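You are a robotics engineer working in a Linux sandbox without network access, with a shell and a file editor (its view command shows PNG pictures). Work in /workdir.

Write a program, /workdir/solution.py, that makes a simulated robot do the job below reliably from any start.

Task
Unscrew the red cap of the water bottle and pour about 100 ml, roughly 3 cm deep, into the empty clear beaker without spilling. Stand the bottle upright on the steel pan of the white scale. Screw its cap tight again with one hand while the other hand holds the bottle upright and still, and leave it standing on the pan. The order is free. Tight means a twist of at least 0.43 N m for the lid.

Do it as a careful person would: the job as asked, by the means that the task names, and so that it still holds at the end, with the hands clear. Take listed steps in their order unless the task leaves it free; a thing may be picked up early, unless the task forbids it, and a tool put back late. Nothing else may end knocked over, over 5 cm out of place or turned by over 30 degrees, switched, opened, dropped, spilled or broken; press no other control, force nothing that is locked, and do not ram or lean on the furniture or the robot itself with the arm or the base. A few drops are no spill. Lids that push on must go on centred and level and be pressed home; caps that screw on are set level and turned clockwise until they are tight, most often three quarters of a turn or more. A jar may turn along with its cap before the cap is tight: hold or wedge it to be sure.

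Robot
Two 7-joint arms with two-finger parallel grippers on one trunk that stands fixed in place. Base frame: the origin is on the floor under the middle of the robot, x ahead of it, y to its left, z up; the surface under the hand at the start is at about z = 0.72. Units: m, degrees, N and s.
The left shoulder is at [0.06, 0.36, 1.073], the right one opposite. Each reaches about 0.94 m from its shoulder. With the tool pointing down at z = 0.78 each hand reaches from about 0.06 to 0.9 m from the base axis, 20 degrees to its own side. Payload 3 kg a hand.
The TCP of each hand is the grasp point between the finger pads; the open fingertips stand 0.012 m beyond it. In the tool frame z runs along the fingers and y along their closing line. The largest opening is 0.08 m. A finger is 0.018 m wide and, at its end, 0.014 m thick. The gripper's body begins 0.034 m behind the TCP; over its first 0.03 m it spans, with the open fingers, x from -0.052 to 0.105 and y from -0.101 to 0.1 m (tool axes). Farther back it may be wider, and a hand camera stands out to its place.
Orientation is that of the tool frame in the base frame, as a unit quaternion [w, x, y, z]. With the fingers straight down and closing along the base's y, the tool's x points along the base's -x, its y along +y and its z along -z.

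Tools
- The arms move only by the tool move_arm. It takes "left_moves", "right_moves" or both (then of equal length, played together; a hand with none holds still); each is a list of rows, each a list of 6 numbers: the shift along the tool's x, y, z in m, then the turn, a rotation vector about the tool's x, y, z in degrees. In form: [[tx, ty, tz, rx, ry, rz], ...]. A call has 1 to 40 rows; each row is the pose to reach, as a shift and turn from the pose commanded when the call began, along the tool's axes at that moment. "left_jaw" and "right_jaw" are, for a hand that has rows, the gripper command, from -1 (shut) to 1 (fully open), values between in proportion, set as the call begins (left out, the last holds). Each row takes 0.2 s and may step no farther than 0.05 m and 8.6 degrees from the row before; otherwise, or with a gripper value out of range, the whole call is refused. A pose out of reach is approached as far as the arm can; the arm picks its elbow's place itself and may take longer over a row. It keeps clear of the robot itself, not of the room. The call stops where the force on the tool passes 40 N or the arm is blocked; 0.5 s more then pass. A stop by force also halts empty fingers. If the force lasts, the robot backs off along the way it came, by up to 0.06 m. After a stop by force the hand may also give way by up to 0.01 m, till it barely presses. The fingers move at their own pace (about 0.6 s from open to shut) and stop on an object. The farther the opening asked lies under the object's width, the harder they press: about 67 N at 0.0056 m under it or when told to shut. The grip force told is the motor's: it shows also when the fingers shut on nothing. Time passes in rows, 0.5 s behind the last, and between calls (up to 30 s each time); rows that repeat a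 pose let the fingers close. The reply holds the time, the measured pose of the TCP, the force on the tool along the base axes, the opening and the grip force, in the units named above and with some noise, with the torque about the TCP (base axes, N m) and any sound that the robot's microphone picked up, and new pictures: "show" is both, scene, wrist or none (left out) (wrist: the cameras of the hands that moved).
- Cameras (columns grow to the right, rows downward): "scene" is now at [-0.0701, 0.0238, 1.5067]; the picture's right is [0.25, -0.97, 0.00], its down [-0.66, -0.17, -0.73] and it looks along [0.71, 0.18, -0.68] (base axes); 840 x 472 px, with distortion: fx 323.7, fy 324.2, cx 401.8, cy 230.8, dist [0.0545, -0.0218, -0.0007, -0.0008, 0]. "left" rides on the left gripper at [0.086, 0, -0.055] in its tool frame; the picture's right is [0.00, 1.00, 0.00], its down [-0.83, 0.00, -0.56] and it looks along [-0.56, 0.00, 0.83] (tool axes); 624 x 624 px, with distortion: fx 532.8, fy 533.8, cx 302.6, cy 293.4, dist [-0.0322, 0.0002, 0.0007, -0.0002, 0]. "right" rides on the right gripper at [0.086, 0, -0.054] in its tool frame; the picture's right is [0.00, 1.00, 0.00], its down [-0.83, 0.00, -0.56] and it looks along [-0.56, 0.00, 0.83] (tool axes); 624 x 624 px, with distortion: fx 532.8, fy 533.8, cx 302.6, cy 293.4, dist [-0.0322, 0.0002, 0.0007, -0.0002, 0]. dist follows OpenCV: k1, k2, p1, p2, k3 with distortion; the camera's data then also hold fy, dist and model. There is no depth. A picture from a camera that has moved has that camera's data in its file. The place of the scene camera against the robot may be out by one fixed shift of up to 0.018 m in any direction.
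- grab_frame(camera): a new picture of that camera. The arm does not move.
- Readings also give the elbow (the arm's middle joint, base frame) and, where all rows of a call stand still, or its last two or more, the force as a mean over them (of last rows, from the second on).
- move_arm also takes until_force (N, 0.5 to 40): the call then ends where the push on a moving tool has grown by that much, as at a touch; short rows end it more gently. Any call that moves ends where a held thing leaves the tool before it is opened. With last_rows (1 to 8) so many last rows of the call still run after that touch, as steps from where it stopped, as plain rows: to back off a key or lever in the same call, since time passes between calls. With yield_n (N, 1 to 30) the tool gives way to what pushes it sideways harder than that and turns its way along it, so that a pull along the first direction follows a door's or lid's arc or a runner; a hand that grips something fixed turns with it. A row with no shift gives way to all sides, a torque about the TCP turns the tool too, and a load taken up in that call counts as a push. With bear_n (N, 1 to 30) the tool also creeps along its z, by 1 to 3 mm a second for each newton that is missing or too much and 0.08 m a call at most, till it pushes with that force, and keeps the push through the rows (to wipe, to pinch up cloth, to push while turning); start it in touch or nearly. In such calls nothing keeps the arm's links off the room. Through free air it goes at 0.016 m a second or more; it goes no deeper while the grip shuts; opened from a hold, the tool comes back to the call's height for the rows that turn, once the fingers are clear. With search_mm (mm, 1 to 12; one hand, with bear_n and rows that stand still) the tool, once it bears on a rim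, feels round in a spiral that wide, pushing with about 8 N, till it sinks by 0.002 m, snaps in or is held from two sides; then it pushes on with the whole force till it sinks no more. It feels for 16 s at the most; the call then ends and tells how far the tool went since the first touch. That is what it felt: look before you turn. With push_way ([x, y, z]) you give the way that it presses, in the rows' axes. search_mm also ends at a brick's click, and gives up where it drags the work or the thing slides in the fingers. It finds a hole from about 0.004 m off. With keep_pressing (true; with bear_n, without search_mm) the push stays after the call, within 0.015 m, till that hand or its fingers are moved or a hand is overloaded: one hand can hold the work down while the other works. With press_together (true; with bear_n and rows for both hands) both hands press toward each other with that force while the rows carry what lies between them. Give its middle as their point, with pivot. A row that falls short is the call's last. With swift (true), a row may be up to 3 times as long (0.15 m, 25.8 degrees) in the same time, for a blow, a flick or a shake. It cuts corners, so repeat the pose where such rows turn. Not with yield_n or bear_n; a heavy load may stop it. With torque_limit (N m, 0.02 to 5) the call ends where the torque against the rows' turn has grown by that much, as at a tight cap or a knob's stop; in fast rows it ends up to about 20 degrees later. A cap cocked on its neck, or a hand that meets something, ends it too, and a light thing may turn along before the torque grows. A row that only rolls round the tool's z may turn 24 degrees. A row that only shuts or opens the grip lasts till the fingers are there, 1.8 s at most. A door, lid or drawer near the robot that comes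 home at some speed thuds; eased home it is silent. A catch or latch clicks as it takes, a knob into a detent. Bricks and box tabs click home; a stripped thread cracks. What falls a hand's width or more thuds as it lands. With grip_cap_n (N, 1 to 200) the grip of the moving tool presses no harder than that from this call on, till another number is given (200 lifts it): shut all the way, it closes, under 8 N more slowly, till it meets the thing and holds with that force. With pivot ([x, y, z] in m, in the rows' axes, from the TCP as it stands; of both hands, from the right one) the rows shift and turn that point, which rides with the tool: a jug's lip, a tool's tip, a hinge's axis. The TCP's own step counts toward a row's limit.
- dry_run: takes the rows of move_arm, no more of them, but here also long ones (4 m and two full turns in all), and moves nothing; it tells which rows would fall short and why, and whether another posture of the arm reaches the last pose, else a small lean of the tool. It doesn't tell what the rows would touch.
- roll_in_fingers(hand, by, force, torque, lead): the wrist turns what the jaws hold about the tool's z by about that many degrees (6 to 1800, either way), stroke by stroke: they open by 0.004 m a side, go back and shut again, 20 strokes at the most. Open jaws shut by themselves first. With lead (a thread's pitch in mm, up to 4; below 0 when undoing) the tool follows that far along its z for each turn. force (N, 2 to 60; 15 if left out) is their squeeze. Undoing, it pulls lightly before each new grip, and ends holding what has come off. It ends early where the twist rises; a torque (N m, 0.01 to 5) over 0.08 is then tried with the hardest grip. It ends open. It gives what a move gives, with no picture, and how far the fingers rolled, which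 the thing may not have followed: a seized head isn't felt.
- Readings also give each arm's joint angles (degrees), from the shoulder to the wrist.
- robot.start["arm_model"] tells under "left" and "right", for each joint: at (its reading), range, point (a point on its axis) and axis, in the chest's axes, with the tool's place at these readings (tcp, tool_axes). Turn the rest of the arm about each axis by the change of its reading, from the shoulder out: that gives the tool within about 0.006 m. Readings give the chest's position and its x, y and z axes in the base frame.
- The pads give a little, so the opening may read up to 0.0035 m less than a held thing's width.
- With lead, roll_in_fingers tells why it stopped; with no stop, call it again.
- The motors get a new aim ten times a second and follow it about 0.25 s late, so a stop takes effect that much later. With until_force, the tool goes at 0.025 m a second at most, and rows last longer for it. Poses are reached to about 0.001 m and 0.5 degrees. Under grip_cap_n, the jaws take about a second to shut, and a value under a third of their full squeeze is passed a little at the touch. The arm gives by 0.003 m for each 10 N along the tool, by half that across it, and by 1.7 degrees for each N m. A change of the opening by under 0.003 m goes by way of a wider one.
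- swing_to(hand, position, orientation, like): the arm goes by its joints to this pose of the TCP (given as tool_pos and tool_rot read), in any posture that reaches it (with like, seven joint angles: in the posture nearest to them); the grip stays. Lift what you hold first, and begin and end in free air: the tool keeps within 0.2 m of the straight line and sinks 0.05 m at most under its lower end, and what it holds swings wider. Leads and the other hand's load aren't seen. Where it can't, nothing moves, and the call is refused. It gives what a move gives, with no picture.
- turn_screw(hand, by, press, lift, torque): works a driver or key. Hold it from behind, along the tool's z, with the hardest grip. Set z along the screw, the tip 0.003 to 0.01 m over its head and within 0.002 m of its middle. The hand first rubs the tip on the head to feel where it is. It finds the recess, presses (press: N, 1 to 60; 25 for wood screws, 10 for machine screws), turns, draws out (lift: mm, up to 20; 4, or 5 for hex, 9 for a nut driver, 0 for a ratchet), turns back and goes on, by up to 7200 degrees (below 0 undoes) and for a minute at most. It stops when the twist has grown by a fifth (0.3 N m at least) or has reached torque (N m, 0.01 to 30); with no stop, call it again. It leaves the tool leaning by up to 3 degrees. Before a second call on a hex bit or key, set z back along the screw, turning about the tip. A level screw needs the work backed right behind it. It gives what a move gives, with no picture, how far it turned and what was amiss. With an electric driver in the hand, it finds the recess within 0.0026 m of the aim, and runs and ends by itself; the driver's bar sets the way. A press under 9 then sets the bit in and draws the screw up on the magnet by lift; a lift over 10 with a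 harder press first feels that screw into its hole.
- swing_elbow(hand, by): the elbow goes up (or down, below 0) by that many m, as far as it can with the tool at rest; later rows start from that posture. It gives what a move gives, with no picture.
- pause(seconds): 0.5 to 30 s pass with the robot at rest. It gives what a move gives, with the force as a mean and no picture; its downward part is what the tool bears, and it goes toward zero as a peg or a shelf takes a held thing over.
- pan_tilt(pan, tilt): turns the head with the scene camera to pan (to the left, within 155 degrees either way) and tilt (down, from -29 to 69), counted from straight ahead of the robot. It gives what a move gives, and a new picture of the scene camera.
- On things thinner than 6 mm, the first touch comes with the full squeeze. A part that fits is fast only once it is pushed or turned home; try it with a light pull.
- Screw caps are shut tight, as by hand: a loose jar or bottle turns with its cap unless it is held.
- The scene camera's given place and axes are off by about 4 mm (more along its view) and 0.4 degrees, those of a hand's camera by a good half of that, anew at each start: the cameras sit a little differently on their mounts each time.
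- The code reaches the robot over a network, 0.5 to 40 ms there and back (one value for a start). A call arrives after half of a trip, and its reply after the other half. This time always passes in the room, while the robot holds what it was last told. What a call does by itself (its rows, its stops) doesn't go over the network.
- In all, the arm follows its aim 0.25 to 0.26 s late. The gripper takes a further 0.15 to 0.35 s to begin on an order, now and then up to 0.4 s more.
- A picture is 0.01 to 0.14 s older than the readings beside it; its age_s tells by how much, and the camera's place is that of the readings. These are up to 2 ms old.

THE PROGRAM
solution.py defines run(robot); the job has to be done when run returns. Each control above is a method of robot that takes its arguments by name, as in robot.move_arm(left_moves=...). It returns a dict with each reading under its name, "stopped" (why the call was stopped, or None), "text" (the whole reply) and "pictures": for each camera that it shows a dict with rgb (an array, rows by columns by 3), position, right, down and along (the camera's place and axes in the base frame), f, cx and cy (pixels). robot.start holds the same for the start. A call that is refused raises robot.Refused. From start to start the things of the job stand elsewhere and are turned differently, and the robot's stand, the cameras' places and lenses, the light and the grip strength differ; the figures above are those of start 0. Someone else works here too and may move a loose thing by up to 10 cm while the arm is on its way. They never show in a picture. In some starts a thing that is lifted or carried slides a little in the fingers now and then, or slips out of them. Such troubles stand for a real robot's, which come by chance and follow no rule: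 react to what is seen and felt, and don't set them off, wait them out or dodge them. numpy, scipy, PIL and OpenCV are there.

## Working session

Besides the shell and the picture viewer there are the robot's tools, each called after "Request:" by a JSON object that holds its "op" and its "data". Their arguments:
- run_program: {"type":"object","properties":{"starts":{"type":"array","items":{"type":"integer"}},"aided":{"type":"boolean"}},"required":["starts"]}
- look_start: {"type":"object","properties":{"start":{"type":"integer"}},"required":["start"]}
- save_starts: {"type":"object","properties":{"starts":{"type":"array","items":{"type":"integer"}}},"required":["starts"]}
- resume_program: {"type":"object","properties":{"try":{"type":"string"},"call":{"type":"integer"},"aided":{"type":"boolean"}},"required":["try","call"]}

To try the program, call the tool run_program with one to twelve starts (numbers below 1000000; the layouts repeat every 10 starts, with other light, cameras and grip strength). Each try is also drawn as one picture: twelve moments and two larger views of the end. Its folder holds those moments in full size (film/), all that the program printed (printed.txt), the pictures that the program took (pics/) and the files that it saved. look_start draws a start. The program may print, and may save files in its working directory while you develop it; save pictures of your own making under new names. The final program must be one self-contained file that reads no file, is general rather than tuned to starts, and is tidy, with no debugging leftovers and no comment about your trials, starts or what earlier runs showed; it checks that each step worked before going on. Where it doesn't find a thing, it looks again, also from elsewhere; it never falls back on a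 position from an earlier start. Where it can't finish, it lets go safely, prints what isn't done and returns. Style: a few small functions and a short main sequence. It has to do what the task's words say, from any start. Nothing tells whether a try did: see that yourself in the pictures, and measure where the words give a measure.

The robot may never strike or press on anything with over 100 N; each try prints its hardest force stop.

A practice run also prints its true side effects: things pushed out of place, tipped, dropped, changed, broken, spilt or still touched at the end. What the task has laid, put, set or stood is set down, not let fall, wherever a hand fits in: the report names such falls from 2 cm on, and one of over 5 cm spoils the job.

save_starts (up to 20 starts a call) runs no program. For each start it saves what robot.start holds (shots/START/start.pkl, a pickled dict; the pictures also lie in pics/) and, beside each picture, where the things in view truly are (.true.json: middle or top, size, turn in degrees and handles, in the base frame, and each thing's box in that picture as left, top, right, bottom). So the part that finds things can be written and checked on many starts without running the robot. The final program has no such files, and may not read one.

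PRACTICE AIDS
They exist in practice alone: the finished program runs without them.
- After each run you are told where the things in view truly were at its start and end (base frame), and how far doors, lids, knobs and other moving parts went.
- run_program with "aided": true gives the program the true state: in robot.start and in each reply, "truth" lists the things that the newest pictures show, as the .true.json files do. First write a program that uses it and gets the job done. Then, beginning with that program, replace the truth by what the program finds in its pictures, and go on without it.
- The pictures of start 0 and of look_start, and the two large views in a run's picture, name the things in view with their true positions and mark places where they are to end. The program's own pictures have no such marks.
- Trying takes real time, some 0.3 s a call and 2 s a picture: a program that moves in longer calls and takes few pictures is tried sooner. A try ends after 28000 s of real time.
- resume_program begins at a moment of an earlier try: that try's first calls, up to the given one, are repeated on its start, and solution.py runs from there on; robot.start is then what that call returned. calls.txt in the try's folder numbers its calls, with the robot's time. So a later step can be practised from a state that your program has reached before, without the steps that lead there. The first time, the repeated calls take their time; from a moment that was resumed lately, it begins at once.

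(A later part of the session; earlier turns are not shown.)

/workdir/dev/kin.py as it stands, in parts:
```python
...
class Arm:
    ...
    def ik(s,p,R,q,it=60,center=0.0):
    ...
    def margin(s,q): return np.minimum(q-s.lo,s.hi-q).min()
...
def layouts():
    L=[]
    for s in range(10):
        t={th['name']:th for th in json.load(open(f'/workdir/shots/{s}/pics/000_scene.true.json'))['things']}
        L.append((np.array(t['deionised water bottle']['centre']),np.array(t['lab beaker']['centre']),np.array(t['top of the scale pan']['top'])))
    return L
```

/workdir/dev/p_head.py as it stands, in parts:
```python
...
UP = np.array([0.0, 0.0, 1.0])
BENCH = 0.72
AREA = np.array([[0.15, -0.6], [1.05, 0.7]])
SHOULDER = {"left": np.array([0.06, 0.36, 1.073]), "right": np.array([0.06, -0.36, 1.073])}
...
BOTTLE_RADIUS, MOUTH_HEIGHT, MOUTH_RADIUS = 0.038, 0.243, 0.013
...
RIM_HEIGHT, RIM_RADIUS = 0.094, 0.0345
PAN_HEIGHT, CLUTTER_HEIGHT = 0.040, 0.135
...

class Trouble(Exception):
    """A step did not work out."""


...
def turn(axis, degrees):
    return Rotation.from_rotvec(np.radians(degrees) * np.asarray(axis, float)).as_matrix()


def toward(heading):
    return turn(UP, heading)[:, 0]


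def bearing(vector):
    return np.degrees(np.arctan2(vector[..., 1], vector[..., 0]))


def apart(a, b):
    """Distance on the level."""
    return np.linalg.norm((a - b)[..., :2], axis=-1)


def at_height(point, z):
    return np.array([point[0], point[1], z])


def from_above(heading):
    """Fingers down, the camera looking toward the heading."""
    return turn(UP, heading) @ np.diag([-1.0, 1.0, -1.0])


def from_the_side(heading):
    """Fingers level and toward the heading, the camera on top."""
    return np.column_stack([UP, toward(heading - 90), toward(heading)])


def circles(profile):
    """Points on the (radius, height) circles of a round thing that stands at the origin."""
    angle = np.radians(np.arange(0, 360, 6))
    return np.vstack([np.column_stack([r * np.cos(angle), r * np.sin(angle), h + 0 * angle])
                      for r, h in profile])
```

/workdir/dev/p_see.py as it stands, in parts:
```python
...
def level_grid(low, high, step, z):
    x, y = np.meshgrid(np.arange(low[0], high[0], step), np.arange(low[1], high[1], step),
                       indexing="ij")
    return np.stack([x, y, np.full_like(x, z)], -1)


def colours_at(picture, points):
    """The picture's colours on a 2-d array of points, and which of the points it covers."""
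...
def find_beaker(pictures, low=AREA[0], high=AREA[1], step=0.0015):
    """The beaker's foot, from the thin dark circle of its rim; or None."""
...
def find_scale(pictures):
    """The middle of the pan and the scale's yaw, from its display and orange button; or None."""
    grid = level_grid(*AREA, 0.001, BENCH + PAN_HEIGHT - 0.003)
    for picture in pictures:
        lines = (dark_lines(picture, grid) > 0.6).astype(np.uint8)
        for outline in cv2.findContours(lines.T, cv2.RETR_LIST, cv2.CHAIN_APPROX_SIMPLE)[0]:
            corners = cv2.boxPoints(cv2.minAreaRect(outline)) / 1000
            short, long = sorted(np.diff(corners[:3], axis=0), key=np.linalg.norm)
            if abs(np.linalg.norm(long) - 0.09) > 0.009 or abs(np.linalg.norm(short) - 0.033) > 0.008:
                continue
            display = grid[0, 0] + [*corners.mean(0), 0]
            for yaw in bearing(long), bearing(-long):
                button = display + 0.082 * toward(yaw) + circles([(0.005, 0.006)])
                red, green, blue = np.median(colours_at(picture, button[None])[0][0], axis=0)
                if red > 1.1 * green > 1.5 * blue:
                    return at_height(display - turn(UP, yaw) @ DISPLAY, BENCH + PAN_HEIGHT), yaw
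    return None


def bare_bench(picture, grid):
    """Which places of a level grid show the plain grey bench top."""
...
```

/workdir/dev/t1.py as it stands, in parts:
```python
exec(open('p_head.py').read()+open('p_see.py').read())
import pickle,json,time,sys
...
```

```bash
cd /workdir/dev; sed -i 's/BENCH + PAN_HEIGHT - 0.003)/BENCH + PAN_HEIGHT - 0.007)/' p_see.py
cat > p_plan.py <<'E'


# ---------------------------------------------------------------- planning

class Bench:
    """Where the things of the job stand, and a map of everything else on the bench."""
    STEP = 0.004

    def __init__(self, pictures, bottle, beaker, scale):
        self.bottle, self.beaker, (self.pan, self.scale_yaw) = bottle, beaker, scale
        grid = level_grid(*AREA, self.STEP, BENCH)
        bare = np.any([bare_bench(picture, grid) for picture in pictures], axis=0)
        patches = ndimage.label(ndimage.binary_opening(bare, iterations=2))[0]
        bare = patches == np.bincount(patches[patches > 0]).argmax()
        self.front = np.median(grid[bare.argmax(0), 0, 0][bare.any(0)])
        free = (bare | (grid[..., 0] < self.front + 0.02) | (apart(grid, bottle) < 0.075)
                | (apart(grid, beaker) < 0.06) | (self.from_scale(grid) < 0.03))
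        clutter = ndimage.binary_opening(~free, iterations=3)
        self.from_clutter = self.STEP * ndimage.distance_transform_edt(~clutter)

    def from_scale(self, points):
        local = (points - self.pan) @ turn(UP, self.scale_yaw)
        return np.linalg.norm((abs(local[..., :2] - [0, -0.03]) - [0.085, 0.11]).clip(0), axis=-1)

    def gap(self, poses, balls):
        """The least distance from balls (x, y, z, radius in the tool frame) to any thing."""
        points = np.array([position + balls[:, :3] @ rotation.T for position, rotation in poses])
        cells = np.moveaxis((points[..., :2] - AREA[0]) / self.STEP, -1, 0)
        things = [(ndimage.map_coordinates(self.from_clutter, cells, order=0, mode="nearest"),
                   CLUTTER_HEIGHT), (self.from_scale(points), PAN_HEIGHT),
                  ((apart(points, self.beaker) - 0.038).clip(0), RIM_HEIGHT)]
        return min((np.hypot(level, (points[..., 2] - BENCH - top).clip(0)) - balls[:, 3]).min()
                   for level, top in things)

    def lift_needed(self, start, end, balls):
        """The lowest lift above the bench with which the way between two poses is clear."""
        way = [start] + between(start, end)
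        return next((lift for lift in LIFTS[:-1]
                     if self.gap([(p + lift * UP, r) for p, r in way], balls) > 0.02), LIFTS[-1])


def side_grip(foot, heading):
    return foot + GRIP_HEIGHT * UP - GRIP_SHORT * toward(heading), from_the_side(heading)


def top_grip(foot, heading):
    return foot + CAP_GRIP_HEIGHT * UP, from_above(heading)


def stance(position, heading):
    """How far the left hand is from its shoulder, and how far it points off the arm's line."""
    arm = position - SHOULDER["left"]
    return np.linalg.norm(arm[:2]), heading - bearing(arm)


class Pour:
    """A way to tip the bottle over the beaker, to the left of the hand's heading."""

    def __init__(self, beaker, heading, drop, lift):
        self.beaker, self.heading, self.drop, self.lift = beaker, heading, drop, lift
        self.lip = np.array([MOUTH_HEIGHT - GRIP_HEIGHT, -MOUTH_RADIUS, GRIP_SHORT])

    def pose(self, tilt):
        upright, forward = from_the_side(self.heading), toward(self.heading + 90)
        aim = self.beaker + (RIM_HEIGHT + self.drop) * UP + 0.003 * forward
        near = aim - upright @ turn(UP, -max(tilt, 85)) @ self.lip
        away = at_height(near - 0.045 * forward, BENCH + GRIP_HEIGHT + self.lift)
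        return near + (away - near) * np.clip((70 - tilt) / 40, 0, 1), upright @ turn(UP, -tilt)

    def poses(self, first, last):
        return [self.pose(tilt) for tilt in np.linspace(first, last, 2 + int(abs(last - first) / 5))]

    def cost(self, bench):
        reach, angle = stance(self.pose(92)[0], self.heading)
        easy = np.interp(reach, [0.27, 0.35, 0.45, 0.5, 0.6, 0.8], [-75, -58, -42, -34, -28, -22])
        gap = min(bench.gap(self.poses(0, 70), np.vstack([HAND, BODY])),
                  bench.gap(self.poses(70, 97), np.vstack([HAND, BODY[:2]])))
        return abs(angle - easy) / 10 + 60 * self.drop + 8 * self.lift + 400 * max(0, 0.018 - gap)


def pours(bench):
    """Ways to pour, the best first."""
    ways = [Pour(bench.beaker, heading, drop, lift) for heading in range(-130, 21, 5)
            for drop in (0.025, 0.04, 0.055) for lift in LIFTS[1:]]
    return sorted(ways, key=lambda pour: pour.cost(bench))


def spot_cost(bench, foot, heading, pour, slack):
    """How awkward it is to open the bottle at this spot; infinite where the hands do not fit."""
    grip = side_grip(foot, heading)
    reach, angle = stance(grip[0], heading)
    right_reach = apart(foot, SHOULDER["right"])
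    if not (0.43 - slack < reach < 0.68 + slack and -78 - 150 * slack < angle < -32 + 150 * slack
            and 0.4 - slack < right_reach < 0.72 + slack and foot[0] > bench.front + 0.075 - slack):
        return np.inf
    run_up = [(grip[0] - back * toward(heading), grip[1]) for back in (0, RUN_UP / 2, RUN_UP)]
    if min(bench.gap(run_up, HAND), bench.gap([grip], BODY)) < 0.035 - slack:
        return np.inf
    position, rotation = pour.pose(0)
    ready = at_height(position, grip[0][2]), rotation
    return (apart(grip[0], position) + abs(heading - pour.heading) / 400 + abs(angle + 50) / 400
            + 2 * bench.lift_needed(grip, ready, np.vstack([HAND, BODY])))


def work_spot(bench):
    """Where the bottle is to stand while both hands work on it, and the left hand's heading."""
    pour, headings = pours(bench)[0], range(-120, -19, 10)
    cost, heading = min((spot_cost(bench, bench.bottle, h, pour, 0.015), h) for h in headings)
    if cost < np.inf:
        return bench.bottle, heading
    choices = [(spot_cost(bench, foot, h, pour, 0), foot, h) for h in headings
               for foot in level_grid(*AREA, 0.02, BENCH).reshape(-1, 3)]
    choices = [(cost + 0.3 * apart(foot, bench.bottle)
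                + 2 * bench.lift_needed(side_grip(bench.bottle, 0), side_grip(foot, 0), BODY), foot, h)
               for cost, foot, h in choices if cost < np.inf]
    if not choices:
        raise Trouble("there is no room on the bench for both hands")
    return min(choices, key=lambda choice: choice[0])[1:]
E
python3 - <<'E'
h=open('p_head.py').read()
h=h.replace('''

class Trouble''','''
# Grips, and the left hand and the bottle in it as balls (x, y, z, radius) in the tool frame.
GRIP_HEIGHT, GRIP_SHORT, CAP_GRIP_HEIGHT, RUN_UP = 0.110, 0.004, 0.238, 0.075
HAND = np.array([[0, y, z, r] for y, z, r in [
    (-0.045, -0.005, 0.018), (0.045, -0.005, 0.018), (-0.072, -0.065, 0.036), (0.072, -0.065, 0.036),
    (0, -0.07, 0.05), (0, -0.14, 0.055), (0, -0.2, 0.065), (0, -0.26, 0.055)]]
    + [[0.085, 0, -0.06, 0.028]])
BODY = np.array([[x, 0, GRIP_SHORT, r] for x, r in [
    (-0.078, 0.04), (-0.02, 0.038), (0.04, 0.038), (0.11, 0.024)]])
LIFTS = (0.02, 0.04, 0.075, 0.125, 0.165)


class Trouble''')
h=h.replace('''def circles(''','''def between(start, end, step=0.03, degrees=7.0):
    """Evenly spaced poses after start, up to end."""
    shift = end[0] - start[0]
    spin = Rotation.from_matrix(start[1].T @ end[1]).as_rotvec()
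    count = 1 + int(max(np.linalg.norm(shift) / step, np.degrees(np.linalg.norm(spin)) / degrees))
    shares = np.arange(1, count + 1)[:, None] / count
    return list(zip(start[0] + shares * shift,
                    start[1] @ Rotation.from_rotvec(shares * spin).as_matrix()))


def circles(''')
open('p_head.py','w').write(h)
E
cat > t3.py <<'E'
exec(open('p_head.py').read()+open('p_see.py').read()+open('p_plan.py').read())
import pickle,json,time,sys
np.set_printoptions(precision=3,suppress=True)
from kin import layouts,Arm
st=pickle.load(open('../shots/0/start.pkl','rb')); arm=Arm(st,'left')
L=layouts(); ims=[]
for s in range(10):
    pics,_=pickle.load(open(f'../data/four{s}.pkl','rb')); pics=pics[:4]; B,K,P=L[s%10]
    t=time.time()
    bench=Bench(pics,at_height(B,BENCH),find_beaker(pics),find_scale(pics[::-1]))
    t1=time.time(); W,h=work_spot(bench); t2=time.time(); pour=pours(bench)[0]
    g=side_grip(W,h); p,r=pour.pose(0)
    lift=bench.lift_needed(g,(at_height(p,g[0][2]),r),np.vstack([HAND,BODY]))
    print(s,'front',round(bench.front,3),'W',W[:2],h,'moved',apart(W,B).round(2),bench.lift_needed(side_grip(bench.bottle, 0), side_grip(W, 0), BODY),'stance',np.round(stance(g[0],h),2),'pour',pour.heading,pour.drop,pour.lift,round(pour.cost(bench),2),np.round(stance(pour.pose(92)[0],pour.heading),2),'lift',lift,'pan',bench.lift_needed(side_grip(W,0),side_grip(at_height(P,BENCH),0),BODY),'t',round(t1-t,1),round(t2-t1,1))
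    q=np.array([-30,30,30,138,106,67,2.]); ms=[]
    top=(at_height(g[0]-RUN_UP*toward(h),1.12),g[1]); low=(g[0]-RUN_UP*toward(h),g[1])
    q,e=arm.ik(*top,q,it=200,center=20)
    for name,way in (('top',[top]),('down',between(top,low)+between(low,g)),('over',between(g,pour.pose(0))),('pour',pour.poses(0,97))):
        m=99;E=0
        for pose in way:
            q,e=arm.ik(*pose,q,it=10,center=20); m=min(m,arm.margin(q)); E=max(E,e)
        ms.append(f'{name} {m:.0f} {E*1000:.0f} {q.round().astype(int)}')
    print('    ',*ms)
    grid=level_grid(*AREA,bench.STEP,BENCH)
    a,ca=colours_at(pics[0],grid); b,cb=colours_at(pics[1],grid)
    im=np.where((ca&((grid[...,1]>0.05)|~cb))[...,None],a,b*cb[...,None])
    im=np.ascontiguousarray((im*(1-(bench.from_clutter==0)[...,None]*np.array([0,.5,.5]))).clip(0,255).astype(np.uint8))
    def draw(pose,balls,c):
        for x in balls:
            w=pose[0]+pose[1]@x[:3]; ij=(w[:2]-AREA[0])/bench.STEP
            cv2.circle(im,(int(ij[1]),int(ij[0])),int(x[3]/bench.STEP),c,1)
    draw(g,np.vstack([HAND,BODY]),(0,0,255)); draw(pour.pose(90),np.vstack([HAND,BODY]),(0,160,0))
    cv2.line(im,(0,int((bench.front-AREA[0][0])/bench.STEP)),(400,int((bench.front-AREA[0][0])/bench.STEP)),(255,255,0),1)
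    ims.append(im[::-1,::-1])
ims+=[ims[0]*0]*2
cv2.imwrite('/tmp/m.png',cv2.resize(np.vstack([np.hstack(ims[i:i+4]) for i in (0,4,8)])[:,:,::-1],None,fx=1.3,fy=1.3))
E
python3 t3.py
```

```text
0 front 0.254 W [ 0.33 -0.04] -110 moved 0.33 0.02 stance [  0.48 -54.41] pour -65 0.025 0.04 3.2 [  0.54 -17.81] lift 0.075 pan 0.075 t 1.7 2.3
     top 24 0 [-17 -18  34 150  94 100  45] down 24 0 [ -5  42  34 137  89  68   7] over 18 0 [-13  39  48 147 146  70 -20] pour 19 0 [-36  61  61 140 133  50  64]
1 front 0.25 W [0.452 0.107] -80 moved 0.0 0.02 stance [  0.46 -47.52] pour -70 0.025 0.04 1.82 [  0.59 -28.84] lift 0.02 pan 0.075 t 1.4 0.7
     top 16 0 [-25 -25  20 158  98  94  45] down 15 0 [-18  36  24 142 101  76   1] over 31 0 [ -9  36  39 138 133  66  -7] pour 31 0 [-28  51  54 131 122  51  86]
2 front 0.218 W [0.57 0.14] -70 moved 0.23 0.02 stance [  0.55 -46.97] pour -50 0.04 0.075 3.04 [  0.69 -25.68] lift 0.075 pan 0.075 t 1.9 2.5
     top 29 0 [-33 -11  27 145 104  84  44] down 28 0 [-23  42  26 129 104  70   7] over 24 0 [-16  39  37 121 140  56  -1] pour 25 0 [-34  59  55 112 126  42  87]
3 front 0.258 W [0.37 0.04] -80 moved 0.33 0.02 stance [  0.44 -34.38] pour -80 0.025 0.04 2.01 [  0.43 -47.31] lift 0.02 pan 0.075 t 2.2 2.9
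     top 3 0 [  4 -41  10 171 109  78  49] down 2 0 [  5  31  14 151 118  84  -5] over 16 0 [ -3  21   9 158 106  86   0] pour 16 0 [-14  25  18 151 102  82 101]
4 front 0.286 W [0.484 0.151] -80 moved 0.0 0.02 stance [  0.47 -54.15] pour -95 0.025 0.04 1.91 [  0.47 -37.93] lift 0.02 pan 0.075 t 1.6 0.9
     top 22 0 [-34 -17  22 152  92  97  44] down 22 0 [-25  38  24 138  93  75   6] over 20 0 [-11  32  45 154 115  69  -7] pour 20 0 [-22  41  52 148 107  59  92]
5 front 0.246 W [ 0.484 -0.032] -90 moved 0.0 0.02 stance [  0.57 -47.54] pour -65 0.025 0.04 2.01 [  0.58 -30.99] lift 0.02 pan 0.075 t 1.7 0.8
     top 33 0 [-22  -8  38 141 104  83  45] down 32 0 [ -9  46  33 125 101  65   9] over 34 0 [-17  36  39 138 130  66  -5] pour 30 0 [-34  50  52 131 119  52  89]
6 front 0.254 W [ 0.43 -0.04] -90 moved 0.29 0.02 stance [  0.54 -43.06] pour -75 0.025 0.04 1.92 [  0.59 -27.84] lift 0.02 pan 0.075 t 1.7 3.6
     top 24 0 [-15 -17  33 150 109  85  45] down 23 0 [ -5  43  32 132 107  67   3] over 30 0 [ -5  38  41 138 134  65  -8] pour 30 0 [-23  53  55 131 123  49  84]
7 front 0.278 W [ 0.37 -0.02] -90 moved 0.37 0.02 stance [  0.49 -39.5 ] pour -80 0.025 0.04 1.84 [  0.52 -33.03] lift 0.02 pan 0.075 t 2.0 3.5
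     top 13 0 [ -1 -28  20 161 109  84  46] down 12 0 [  3  36  23 142 112  76  -1] over 25 0 [  2  28  30 149 128  75  -3] pour 25 0 [-20  39  46 142 118  62  92]
8 front 0.262 W [0.65 0.02] -70 moved 0.21 0.02 stance [  0.68 -40.26] pour -60 0.025 0.075 2.89 [  0.76 -31.21] lift 0.075 pan 0.075 t 2.7 4.5
     top 46 0 [-27   6  40 128 111  64  42] down 46 0 [-12  53  31 108 110  58  11] over 36 0 [ -8  48  37 105 128  49   7] pour 16 0 [-18  63  48  95 113  39 103]Traceback (most recent call last):
  File "/workdir/dev/t3.py", line 11, in <module>
    t1=time.time(); W,h=work_spot(bench); t2=time.time(); pour=pours(bench)[0]
                        ~~~~~~~~~^^^^^^^
  File "<string>", line 333, in work_spot
Trouble: there is no room on the bench for both hands
```

View /tmp/m.png

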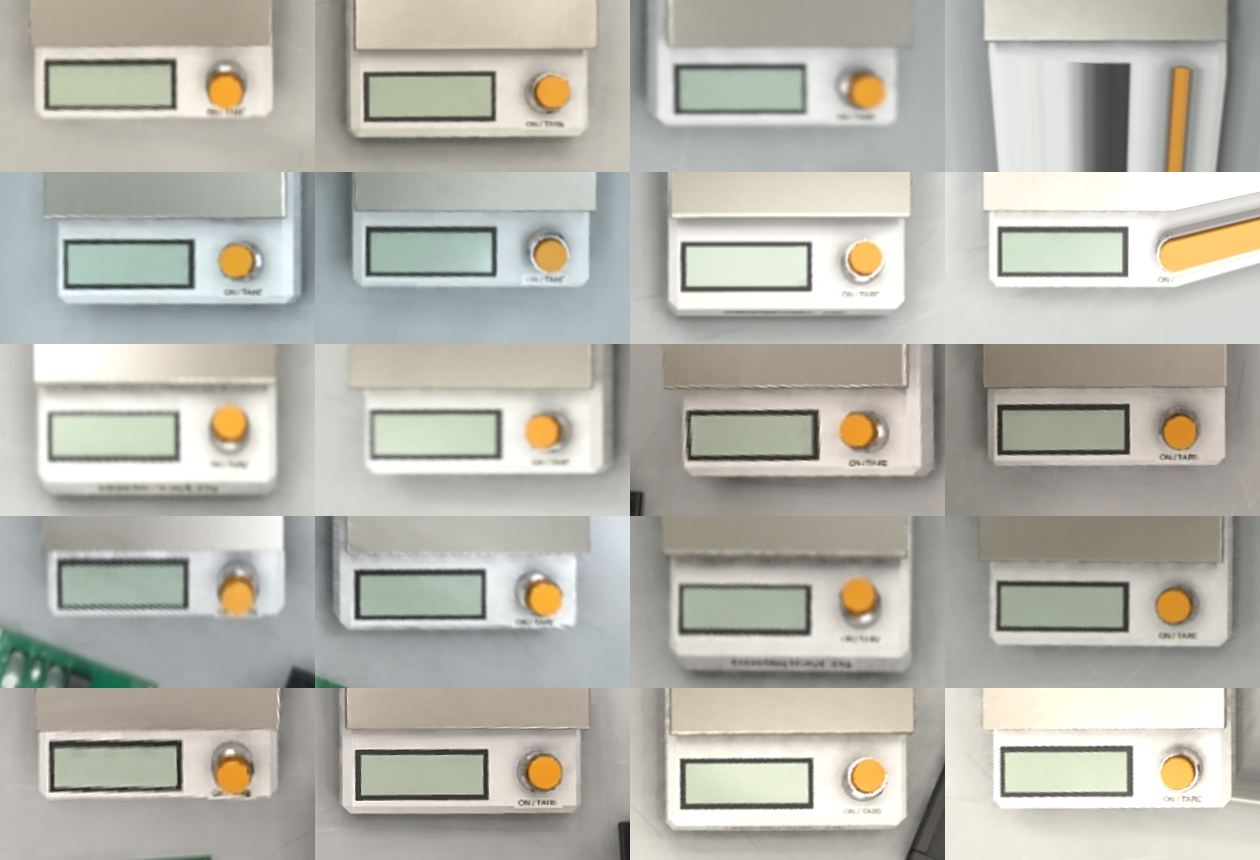

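```bash
cd /workdir/dev; python3 - <<'E'
s=open('t3.py').read()
s=s.replace("t1=time.time(); W,h=work_spot(bench); t2","t1=time.time()\n    try: W,h=work_spot(bench)\n    except Trouble: W,h=bench.bottle,0; print('NO ROOM')\n    t2")
s=s.replace("print('    ',*ms)","if len(sys.argv)>1: print('    ',*ms)")
open('t3.py','w').write(s)
E
python3 t3.py | tail -2
```

```text
NO ROOM
9 front 0.25 W [0.715 0.212] 0 moved 0.0 0.02 stance [ 0.67 12.81] pour -115 0.025 0.125 3.39 [  0.3  -77.23] lift 0.125 pan 0.165 t 1.8 2.4
```

View /tmp/m.png

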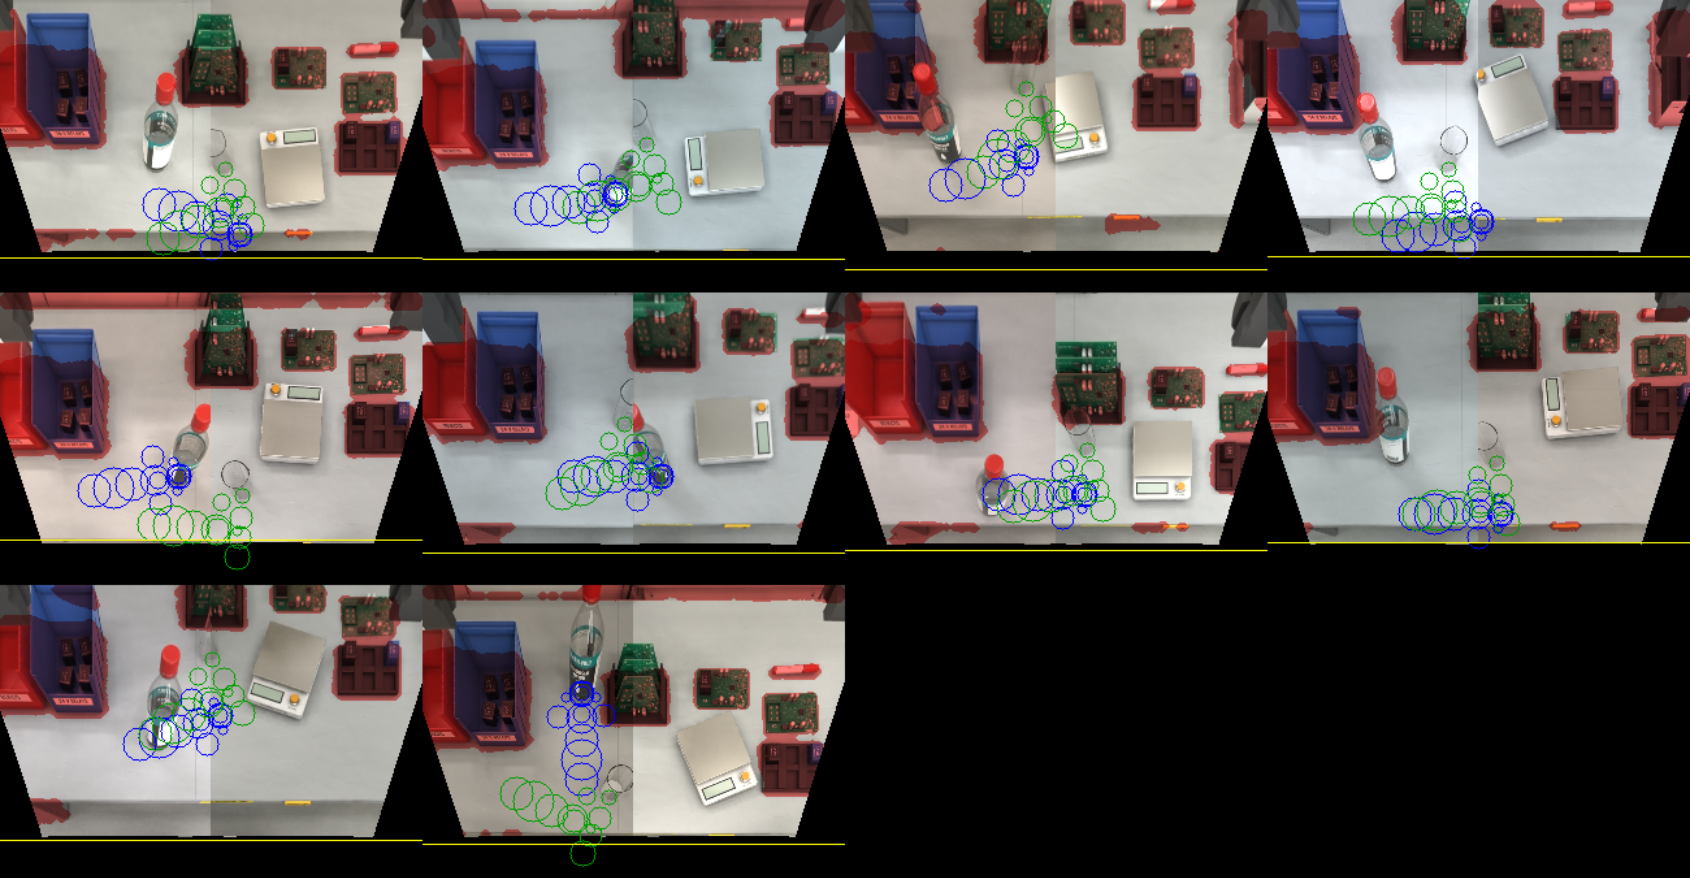

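```bash
cd /workdir/dev; cat > t4.py <<'E'
exec(open('p_head.py').read()+open('p_see.py').read())
import pickle
np.set_printoptions(precision=2,suppress=True,linewidth=220)
for s in range(10):
    pics,_=pickle.load(open(f'../data/four{s}.pkl','rb'))
    for p in pics[:2]:
        y=p['position'][1]
        g=level_grid((.27,y-.2),(.6,y+.2),.004,BENCH)
        c,cov=colours_at(p,g); L=np.log(c.mean(-1))
        st=abs(np.median(L[3:]-L[:-3],axis=1))
        xs=g[3:,0,0]
        print(s,'cov',g[cov.all(1).argmax(),0,0].round(3),[(round(x,3),round(v,2)) for x,v in zip(xs.tolist(),st.tolist()) if v>0.025])
E
python3 t4.py
```

```text
0 cov 0.278 [(0.294, 0.03), (0.298, 0.04), (0.302, 0.05), (0.306, 0.06), (0.31, 0.06), (0.314, 0.06), (0.318, 0.07), (0.322, 0.06), (0.326, 0.06), (0.33, 0.03), (0.334, 0.27), (0.338, 0.48), (0.342, 0.57), (0.346, 0.3), (0.35, 0.13), (0.542, 0.03)]
0 cov 0.278 [(0.302, 0.03), (0.306, 0.05), (0.31, 0.08), (0.314, 0.09), (0.318, 0.08), (0.322, 0.06), (0.326, 0.05), (0.33, 0.05), (0.334, 0.22), (0.338, 0.48), (0.342, 0.54), (0.346, 0.34), (0.35, 0.08), (0.386, 0.03), (0.39, 0.03), (0.394, 0.04), (0.514, 0.03), (0.518, 0.03), (0.522, 0.03), (0.53, 0.03)]
1 cov 0.278 [(0.282, 0.15), (0.286, 0.34), (0.29, 0.41), (0.294, 0.26), (0.298, 0.06), (0.486, 0.03), (0.49, 0.03)]
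1 cov 0.278 [(0.282, 0.35), (0.286, 0.39), (0.29, 0.38), (0.294, 0.08), (0.422, 0.04), (0.426, 0.05), (0.43, 0.05), (0.434, 0.06), (0.438, 0.06), (0.442, 0.1), (0.462, 0.05)]
2 cov 0.278 [(0.318, 0.03), (0.322, 0.04), (0.326, 0.05), (0.33, 0.05), (0.334, 0.05), (0.338, 0.06), (0.342, 0.06), (0.346, 0.05), (0.35, 0.03), (0.378, 0.18), (0.382, 0.23), (0.386, 0.42), (0.39, 0.33), (0.394, 0.29), (0.398, 0.12)]
2 cov 0.278 [(0.322, 0.04), (0.326, 0.06), (0.33, 0.07), (0.334, 0.07), (0.338, 0.07), (0.342, 0.07), (0.346, 0.06), (0.35, 0.04), (0.378, 0.06), (0.382, 0.22), (0.386, 0.31), (0.39, 0.42), (0.394, 0.29), (0.398, 0.18), (0.402, 0.04)]
3 cov 0.278 [(0.322, 0.03), (0.326, 0.06), (0.33, 0.07), (0.334, 0.06), (0.338, 0.05), (0.342, 0.04), (0.346, 0.05), (0.35, 0.04), (0.378, 0.27), (0.382, 0.4), (0.386, 0.53), (0.39, 0.29), (0.394, 0.17), (0.398, 0.05)]
3 cov 0.278 [(0.322, 0.05), (0.326, 0.08), (0.33, 0.09), (0.334, 0.07), (0.338, 0.05), (0.342, 0.05), (0.346, 0.04), (0.358, 0.03), (0.37, 0.04), (0.374, 0.2), (0.378, 0.21), (0.382, 0.47), (0.386, 0.31), (0.39, 0.32), (0.394, 0.07)]
4 cov 0.278 [(0.282, 0.03), (0.286, 0.15), (0.29, 0.36), (0.294, 0.41), (0.298, 0.27), (0.302, 0.07)]
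4 cov 0.282 [(0.282, 0.32), (0.286, 0.38), (0.29, 0.39), (0.294, 0.13), (0.498, 0.03), (0.502, 0.04), (0.506, 0.03), (0.51, 0.03), (0.518, 0.06), (0.522, 0.04), (0.534, 0.07)]
5 cov 0.278 [(0.294, 0.03), (0.298, 0.04), (0.302, 0.06), (0.306, 0.07), (0.31, 0.06), (0.314, 0.06), (0.318, 0.07), (0.322, 0.07), (0.326, 0.21), (0.33, 0.42), (0.334, 0.53), (0.338, 0.31), (0.342, 0.14), (0.346, 0.03)]
5 cov 0.278 [(0.298, 0.03), (0.302, 0.05), (0.306, 0.07), (0.31, 0.07), (0.314, 0.07), (0.318, 0.06), (0.322, 0.06), (0.326, 0.05), (0.33, 0.05), (0.334, 0.25), (0.338, 0.45), (0.342, 0.41), (0.346, 0.25), (0.35, 0.07), (0.486, 0.03), (0.49, 0.05), (0.494, 0.07), (0.498, 0.07), (0.502, 0.07), (0.506, 0.08), (0.51, 0.09), (0.514, 0.11), (0.518, 0.14), (0.522, 0.05), (0.53, 0.06), (0.534, 0.12), (0.538, 0.07), (0.55, 0.05), (0.558, 0.03)]
6 cov 0.278 [(0.298, 0.03), (0.302, 0.05), (0.306, 0.07), (0.31, 0.08), (0.314, 0.08), (0.318, 0.08), (0.322, 0.08), (0.326, 0.09), (0.33, 0.11), (0.334, 0.31), (0.338, 0.51), (0.342, 0.42), (0.346, 0.24), (0.35, 0.06)]
6 cov 0.278 [(0.294, 0.04), (0.298, 0.05), (0.302, 0.06), (0.306, 0.07), (0.31, 0.07), (0.314, 0.08), (0.318, 0.09), (0.322, 0.07), (0.326, 0.06), (0.33, 0.14), (0.334, 0.33), (0.338, 0.58), (0.342, 0.45), (0.346, 0.27), (0.35, 0.04), (0.39, 0.03), (0.394, 0.03), (0.534, 0.03), (0.55, 0.03), (0.554, 0.03), (0.558, 0.03), (0.562, 0.03), (0.566, 0.03)]
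7 cov 0.278 [(0.298, 0.04), (0.302, 0.05), (0.306, 0.05), (0.31, 0.05), (0.314, 0.06), (0.318, 0.07), (0.322, 0.08), (0.326, 0.06), (0.33, 0.25), (0.334, 0.43), (0.338, 0.51), (0.342, 0.27), (0.346, 0.09)]
7 cov 0.278 [(0.294, 0.03), (0.298, 0.05), (0.302, 0.06), (0.306, 0.06), (0.31, 0.06), (0.314, 0.07), (0.318, 0.08), (0.322, 0.08), (0.326, 0.05), (0.33, 0.15), (0.334, 0.29), (0.338, 0.48), (0.342, 0.34), (0.346, 0.29), (0.35, 0.05), (0.57, 0.03), (0.574, 0.05), (0.578, 0.05), (0.582, 0.06), (0.586, 0.06), (0.59, 0.07), (0.594, 0.07), (0.598, 0.06)]
8 cov 0.278 [(0.318, 0.03), (0.322, 0.05), (0.326, 0.07), (0.33, 0.07), (0.334, 0.06), (0.338, 0.07), (0.342, 0.07), (0.346, 0.06), (0.35, 0.04), (0.362, 0.03), (0.378, 0.18), (0.382, 0.23), (0.386, 0.39), (0.39, 0.33), (0.394, 0.28), (0.398, 0.12)]
8 cov 0.278 [(0.318, 0.03), (0.322, 0.04), (0.326, 0.06), (0.33, 0.07), (0.334, 0.07), (0.338, 0.07), (0.342, 0.08), (0.346, 0.06), (0.35, 0.03), (0.37, 0.03), (0.378, 0.1), (0.382, 0.15), (0.386, 0.4), (0.39, 0.38), (0.394, 0.35), (0.398, 0.1)]
9 cov 0.278 [(0.286, 0.29), (0.29, 0.4), (0.294, 0.42), (0.298, 0.14)]
9 cov 0.278 [(0.286, 0.35), (0.29, 0.44), (0.294, 0.45), (0.298, 0.07), (0.398, 0.03)]
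```

```bash
cd /workdir/dev; cat >> p_see.py <<'E'


def front_edge(pictures):
    """The x of the long, straight step in brightness where the bench begins."""
    steps = []
    for picture in pictures:
        y = picture["position"][1]
        grid = level_grid((0.28, y - 0.2), (0.5, y + 0.2), 0.004, BENCH)
        light = np.log(colours_at(picture, grid)[0].mean(-1))
        steps.append(abs(np.median(light[3:] - light[:-3], axis=1)))
    step = np.mean(steps, axis=0)
    return grid[2 + step.argmax(), 0, 0] if step.max() > 0.2 else grid[0, 0, 0]
E
python3 - <<'E'
s=open('p_plan.py').read()
s=s.replace('''        patches = ndimage.label(ndimage.binary_opening(bare, iterations=2))[0]
        bare = patches == np.bincount(patches[patches > 0]).argmax()
        self.front = np.median(grid[bare.argmax(0), 0, 0][bare.any(0)])
''','''        patches = ndimage.label(ndimage.binary_opening(bare, iterations=2))[0]
        bare = patches == np.bincount(patches[patches > 0]).argmax()
        self.front = front_edge(pictures[:2])
''')
a=s.index('def spot_cost')
s=s[:a]+'''def spot_cost(bench, foot, heading, pour):
    """How awkward it is to open the bottle at this spot; infinite where the hands do not fit."""
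    if not 0.36 < apart(foot, SHOULDER["right"]) < 0.77 or foot[0] < bench.front + 0.055:
        return np.inf
    grip = side_grip(foot, heading)
    reach, angle = stance(grip[0], heading)
    wrist = apart(grip[0] - (RUN_UP + 0.21) * toward(heading), SHOULDER["left"])
    if reach > 0.72 or wrist < 0.29 or not -85 < angle < -28:
        return np.inf
    run_up = [(grip[0] - back * toward(heading), grip[1]) for back in (0, RUN_UP / 2, RUN_UP)]
    gap = min(bench.gap(run_up, HAND), bench.gap([grip], BODY))
    if gap < 0.015:
        return np.inf
    position, rotation = pour.pose(0)
    lift = bench.lift_needed(grip, (at_height(position, grip[0][2]), rotation), LADEN)
    tight = np.array([0.045 - gap, 0.34 - wrist, bench.front + 0.1 - foot[0],
                      apart(foot, SHOULDER["right"]) - 0.7]).clip(0) @ [10, 3, 3, 3]
    return (tight + 2 * lift + apart(grip[0], position)
            + (abs(heading - pour.heading) + abs(angle + 50)) / 400)


def work_spot(bench):
    """Where the bottle is to stand while both hands work on it, and the left hand's heading."""
    pour, choices = pours(bench)[0], []
    for foot in [bench.bottle, *level_grid(*AREA, 0.02, BENCH).reshape(-1, 3)]:
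        cost, heading = min((spot_cost(bench, foot, h, pour), h) for h in range(-120, -19, 10))
        if cost < np.inf and foot is not bench.bottle:
            lift = bench.lift_needed(side_grip(bench.bottle, 0), side_grip(foot, 0), BODY)
            cost += 0.25 + 0.3 * apart(foot, bench.bottle) + 2 * lift
        choices.append((cost, foot, heading))
    cost, foot, heading = min(choices, key=lambda choice: choice[0])
    if cost == np.inf:
        raise Trouble("there is no room on the bench for both hands")
    return foot, heading
'''
s=s.replace("np.vstack([HAND, BODY]))","LADEN)").replace("np.vstack([HAND, BODY[:2]])","LADEN[:-2]")
open('p_plan.py','w').write(s)
h=open('p_head.py').read()
h=h.replace("LIFTS = ","LADEN = np.vstack([HAND, BODY])\nLIFTS = ")
open('p_head.py','w').write(h)
E
python3 t3.py v
```

```text
0 front 0.336 W [0.45 0.1 ] -80 moved 0.15 0.02 stance [  0.47 -46.67] pour -80 0.025 0.04 1.93 [  0.51 -34.54] lift 0.02 pan 0.125 t 2.0 2.9
     top 15 0 [-23 -25  20 159  99  93  46] down 15 0 [-17  36  24 142 102  76   1] over 24 0 [-10  30  38 150 124  72  -5] pour 24 0 [-27  42  50 143 114  59  91]
1 front 0.288 W [0.452 0.107] -80 moved 0.0 0.02 stance [  0.46 -47.52] pour -70 0.025 0.04 1.82 [  0.59 -28.84] lift 0.02 pan 0.075 t 1.4 2.6
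     top 16 0 [-25 -25  20 158  98  94  45] down 15 0 [-18  36  24 142 101  76   1] over 31 0 [ -9  36  39 138 133  66  -7] pour 31 0 [-28  51  54 131 122  51  86]
2 front 0.384 W [0.55 0.14] -70 moved 0.24 0.02 stance [  0.53 -46.13] pour -50 0.04 0.075 3.04 [  0.69 -25.68] lift 0.075 pan 0.075 t 1.4 1.7
     top 25 0 [-31 -15  25 149 104  85  45] down 25 0 [-23  40  25 132 105  72   6] over 24 0 [-15  39  37 121 140  56  -1] pour 24 0 [-34  58  54 112 126  42  87]
3 front 0.38 W [0.45 0.22] -70 moved 0.14 0.02 stance [  0.41 -50.68] pour -80 0.025 0.04 2.01 [  0.43 -47.31] lift 0.02 pan 0.125 t 1.3 1.6
     top 12 0 [-39 -29  13 162  89  99  45] down 11 0 [-31  33  19 148  95  80   0] over 17 0 [-25  24  30 157 102  78  -1] pour 17 0 [-30  28  33 150  98  74 100]
4 front 0.288 W [0.484 0.151] -70 moved 0.0 0.02 stance [  0.47 -44.1 ] pour -95 0.025 0.04 1.91 [  0.47 -37.93] lift 0.02 pan 0.075 t 1.4 2.6
     top 14 0 [-25 -26  16 160 101  88  46] down 13 0 [-19  35  20 143 106  78   1] over 19 0 [ -6  29  40 155 116  72  -6] pour 19 0 [-19  38  49 148 108  62  93]
5 front 0.332 W [ 0.484 -0.032] -80 moved 0.0 0.02 stance [  0.57 -37.49] pour -65 0.025 0.04 2.01 [  0.58 -30.99] lift 0.02 pan 0.075 t 1.5 2.3
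     top 25 0 [-15 -16  34 149 116  76  44] down 25 0 [ -6  44  31 129 115  66   1] over 33 0 [-13  34  35 139 131  68  -4] pour 29 0 [-32  48  51 131 120  53  90]
6 front 0.336 W [ 0.45 -0.02] -80 moved 0.27 0.02 stance [  0.54 -35.99] pour -75 0.025 0.04 1.92 [  0.59 -27.84] lift 0.02 pan 0.075 t 2.3 2.6
     top 19 0 [ -8 -22  27 155 117  77  44] down 18 0 [ -3  40  27 135 118  71  -1] over 29 0 [  0  35  37 138 135  67  -6] pour 29 0 [-22  51  54 131 124  51  85]
7 front 0.332 W [0.45 0.08] -80 moved 0.24 0.02 stance [  0.48 -44.66] pour -80 0.025 0.04 1.84 [  0.52 -33.03] lift 0.02 pan 0.125 t 2.2 2.5
     top 15 0 [-20 -25  20 159 102  90  46] down 15 0 [-14  36  24 142 105  76   1] over 26 0 [ -7  31  38 148 126  71  -6] pour 26 0 [-25  43  51 141 116  58  90]
8 front 0.384 W [0.65 0.02] -70 moved 0.21 0.02 stance [  0.68 -40.26] pour -60 0.025 0.075 2.89 [  0.76 -31.21] lift 0.075 pan 0.075 t 1.7 2.8
     top 46 0 [-27   6  40 128 111  64  42] down 46 0 [-12  53  31 108 110  58  11] over 36 0 [ -8  48  37 105 128  49   7] pour 16 0 [-18  63  48  95 113  39 103]
9 front 0.288 W [0.41 0.24] -80 moved 0.31 0.02 stance [  0.37 -61.62] pour -110 0.025 0.04 2.07 [  0.3  -70.17] lift 0.02 pan 0.125 t 1.9 2.0
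     top 17 0 [-47 -23  14 157  76 111  42] down 16 0 [-38  33  20 148  79  80   2] over 12 0 [-29  21  23 162  63  82   2] pour 12 0 [ -9  22   8 154  68  88 101]
```

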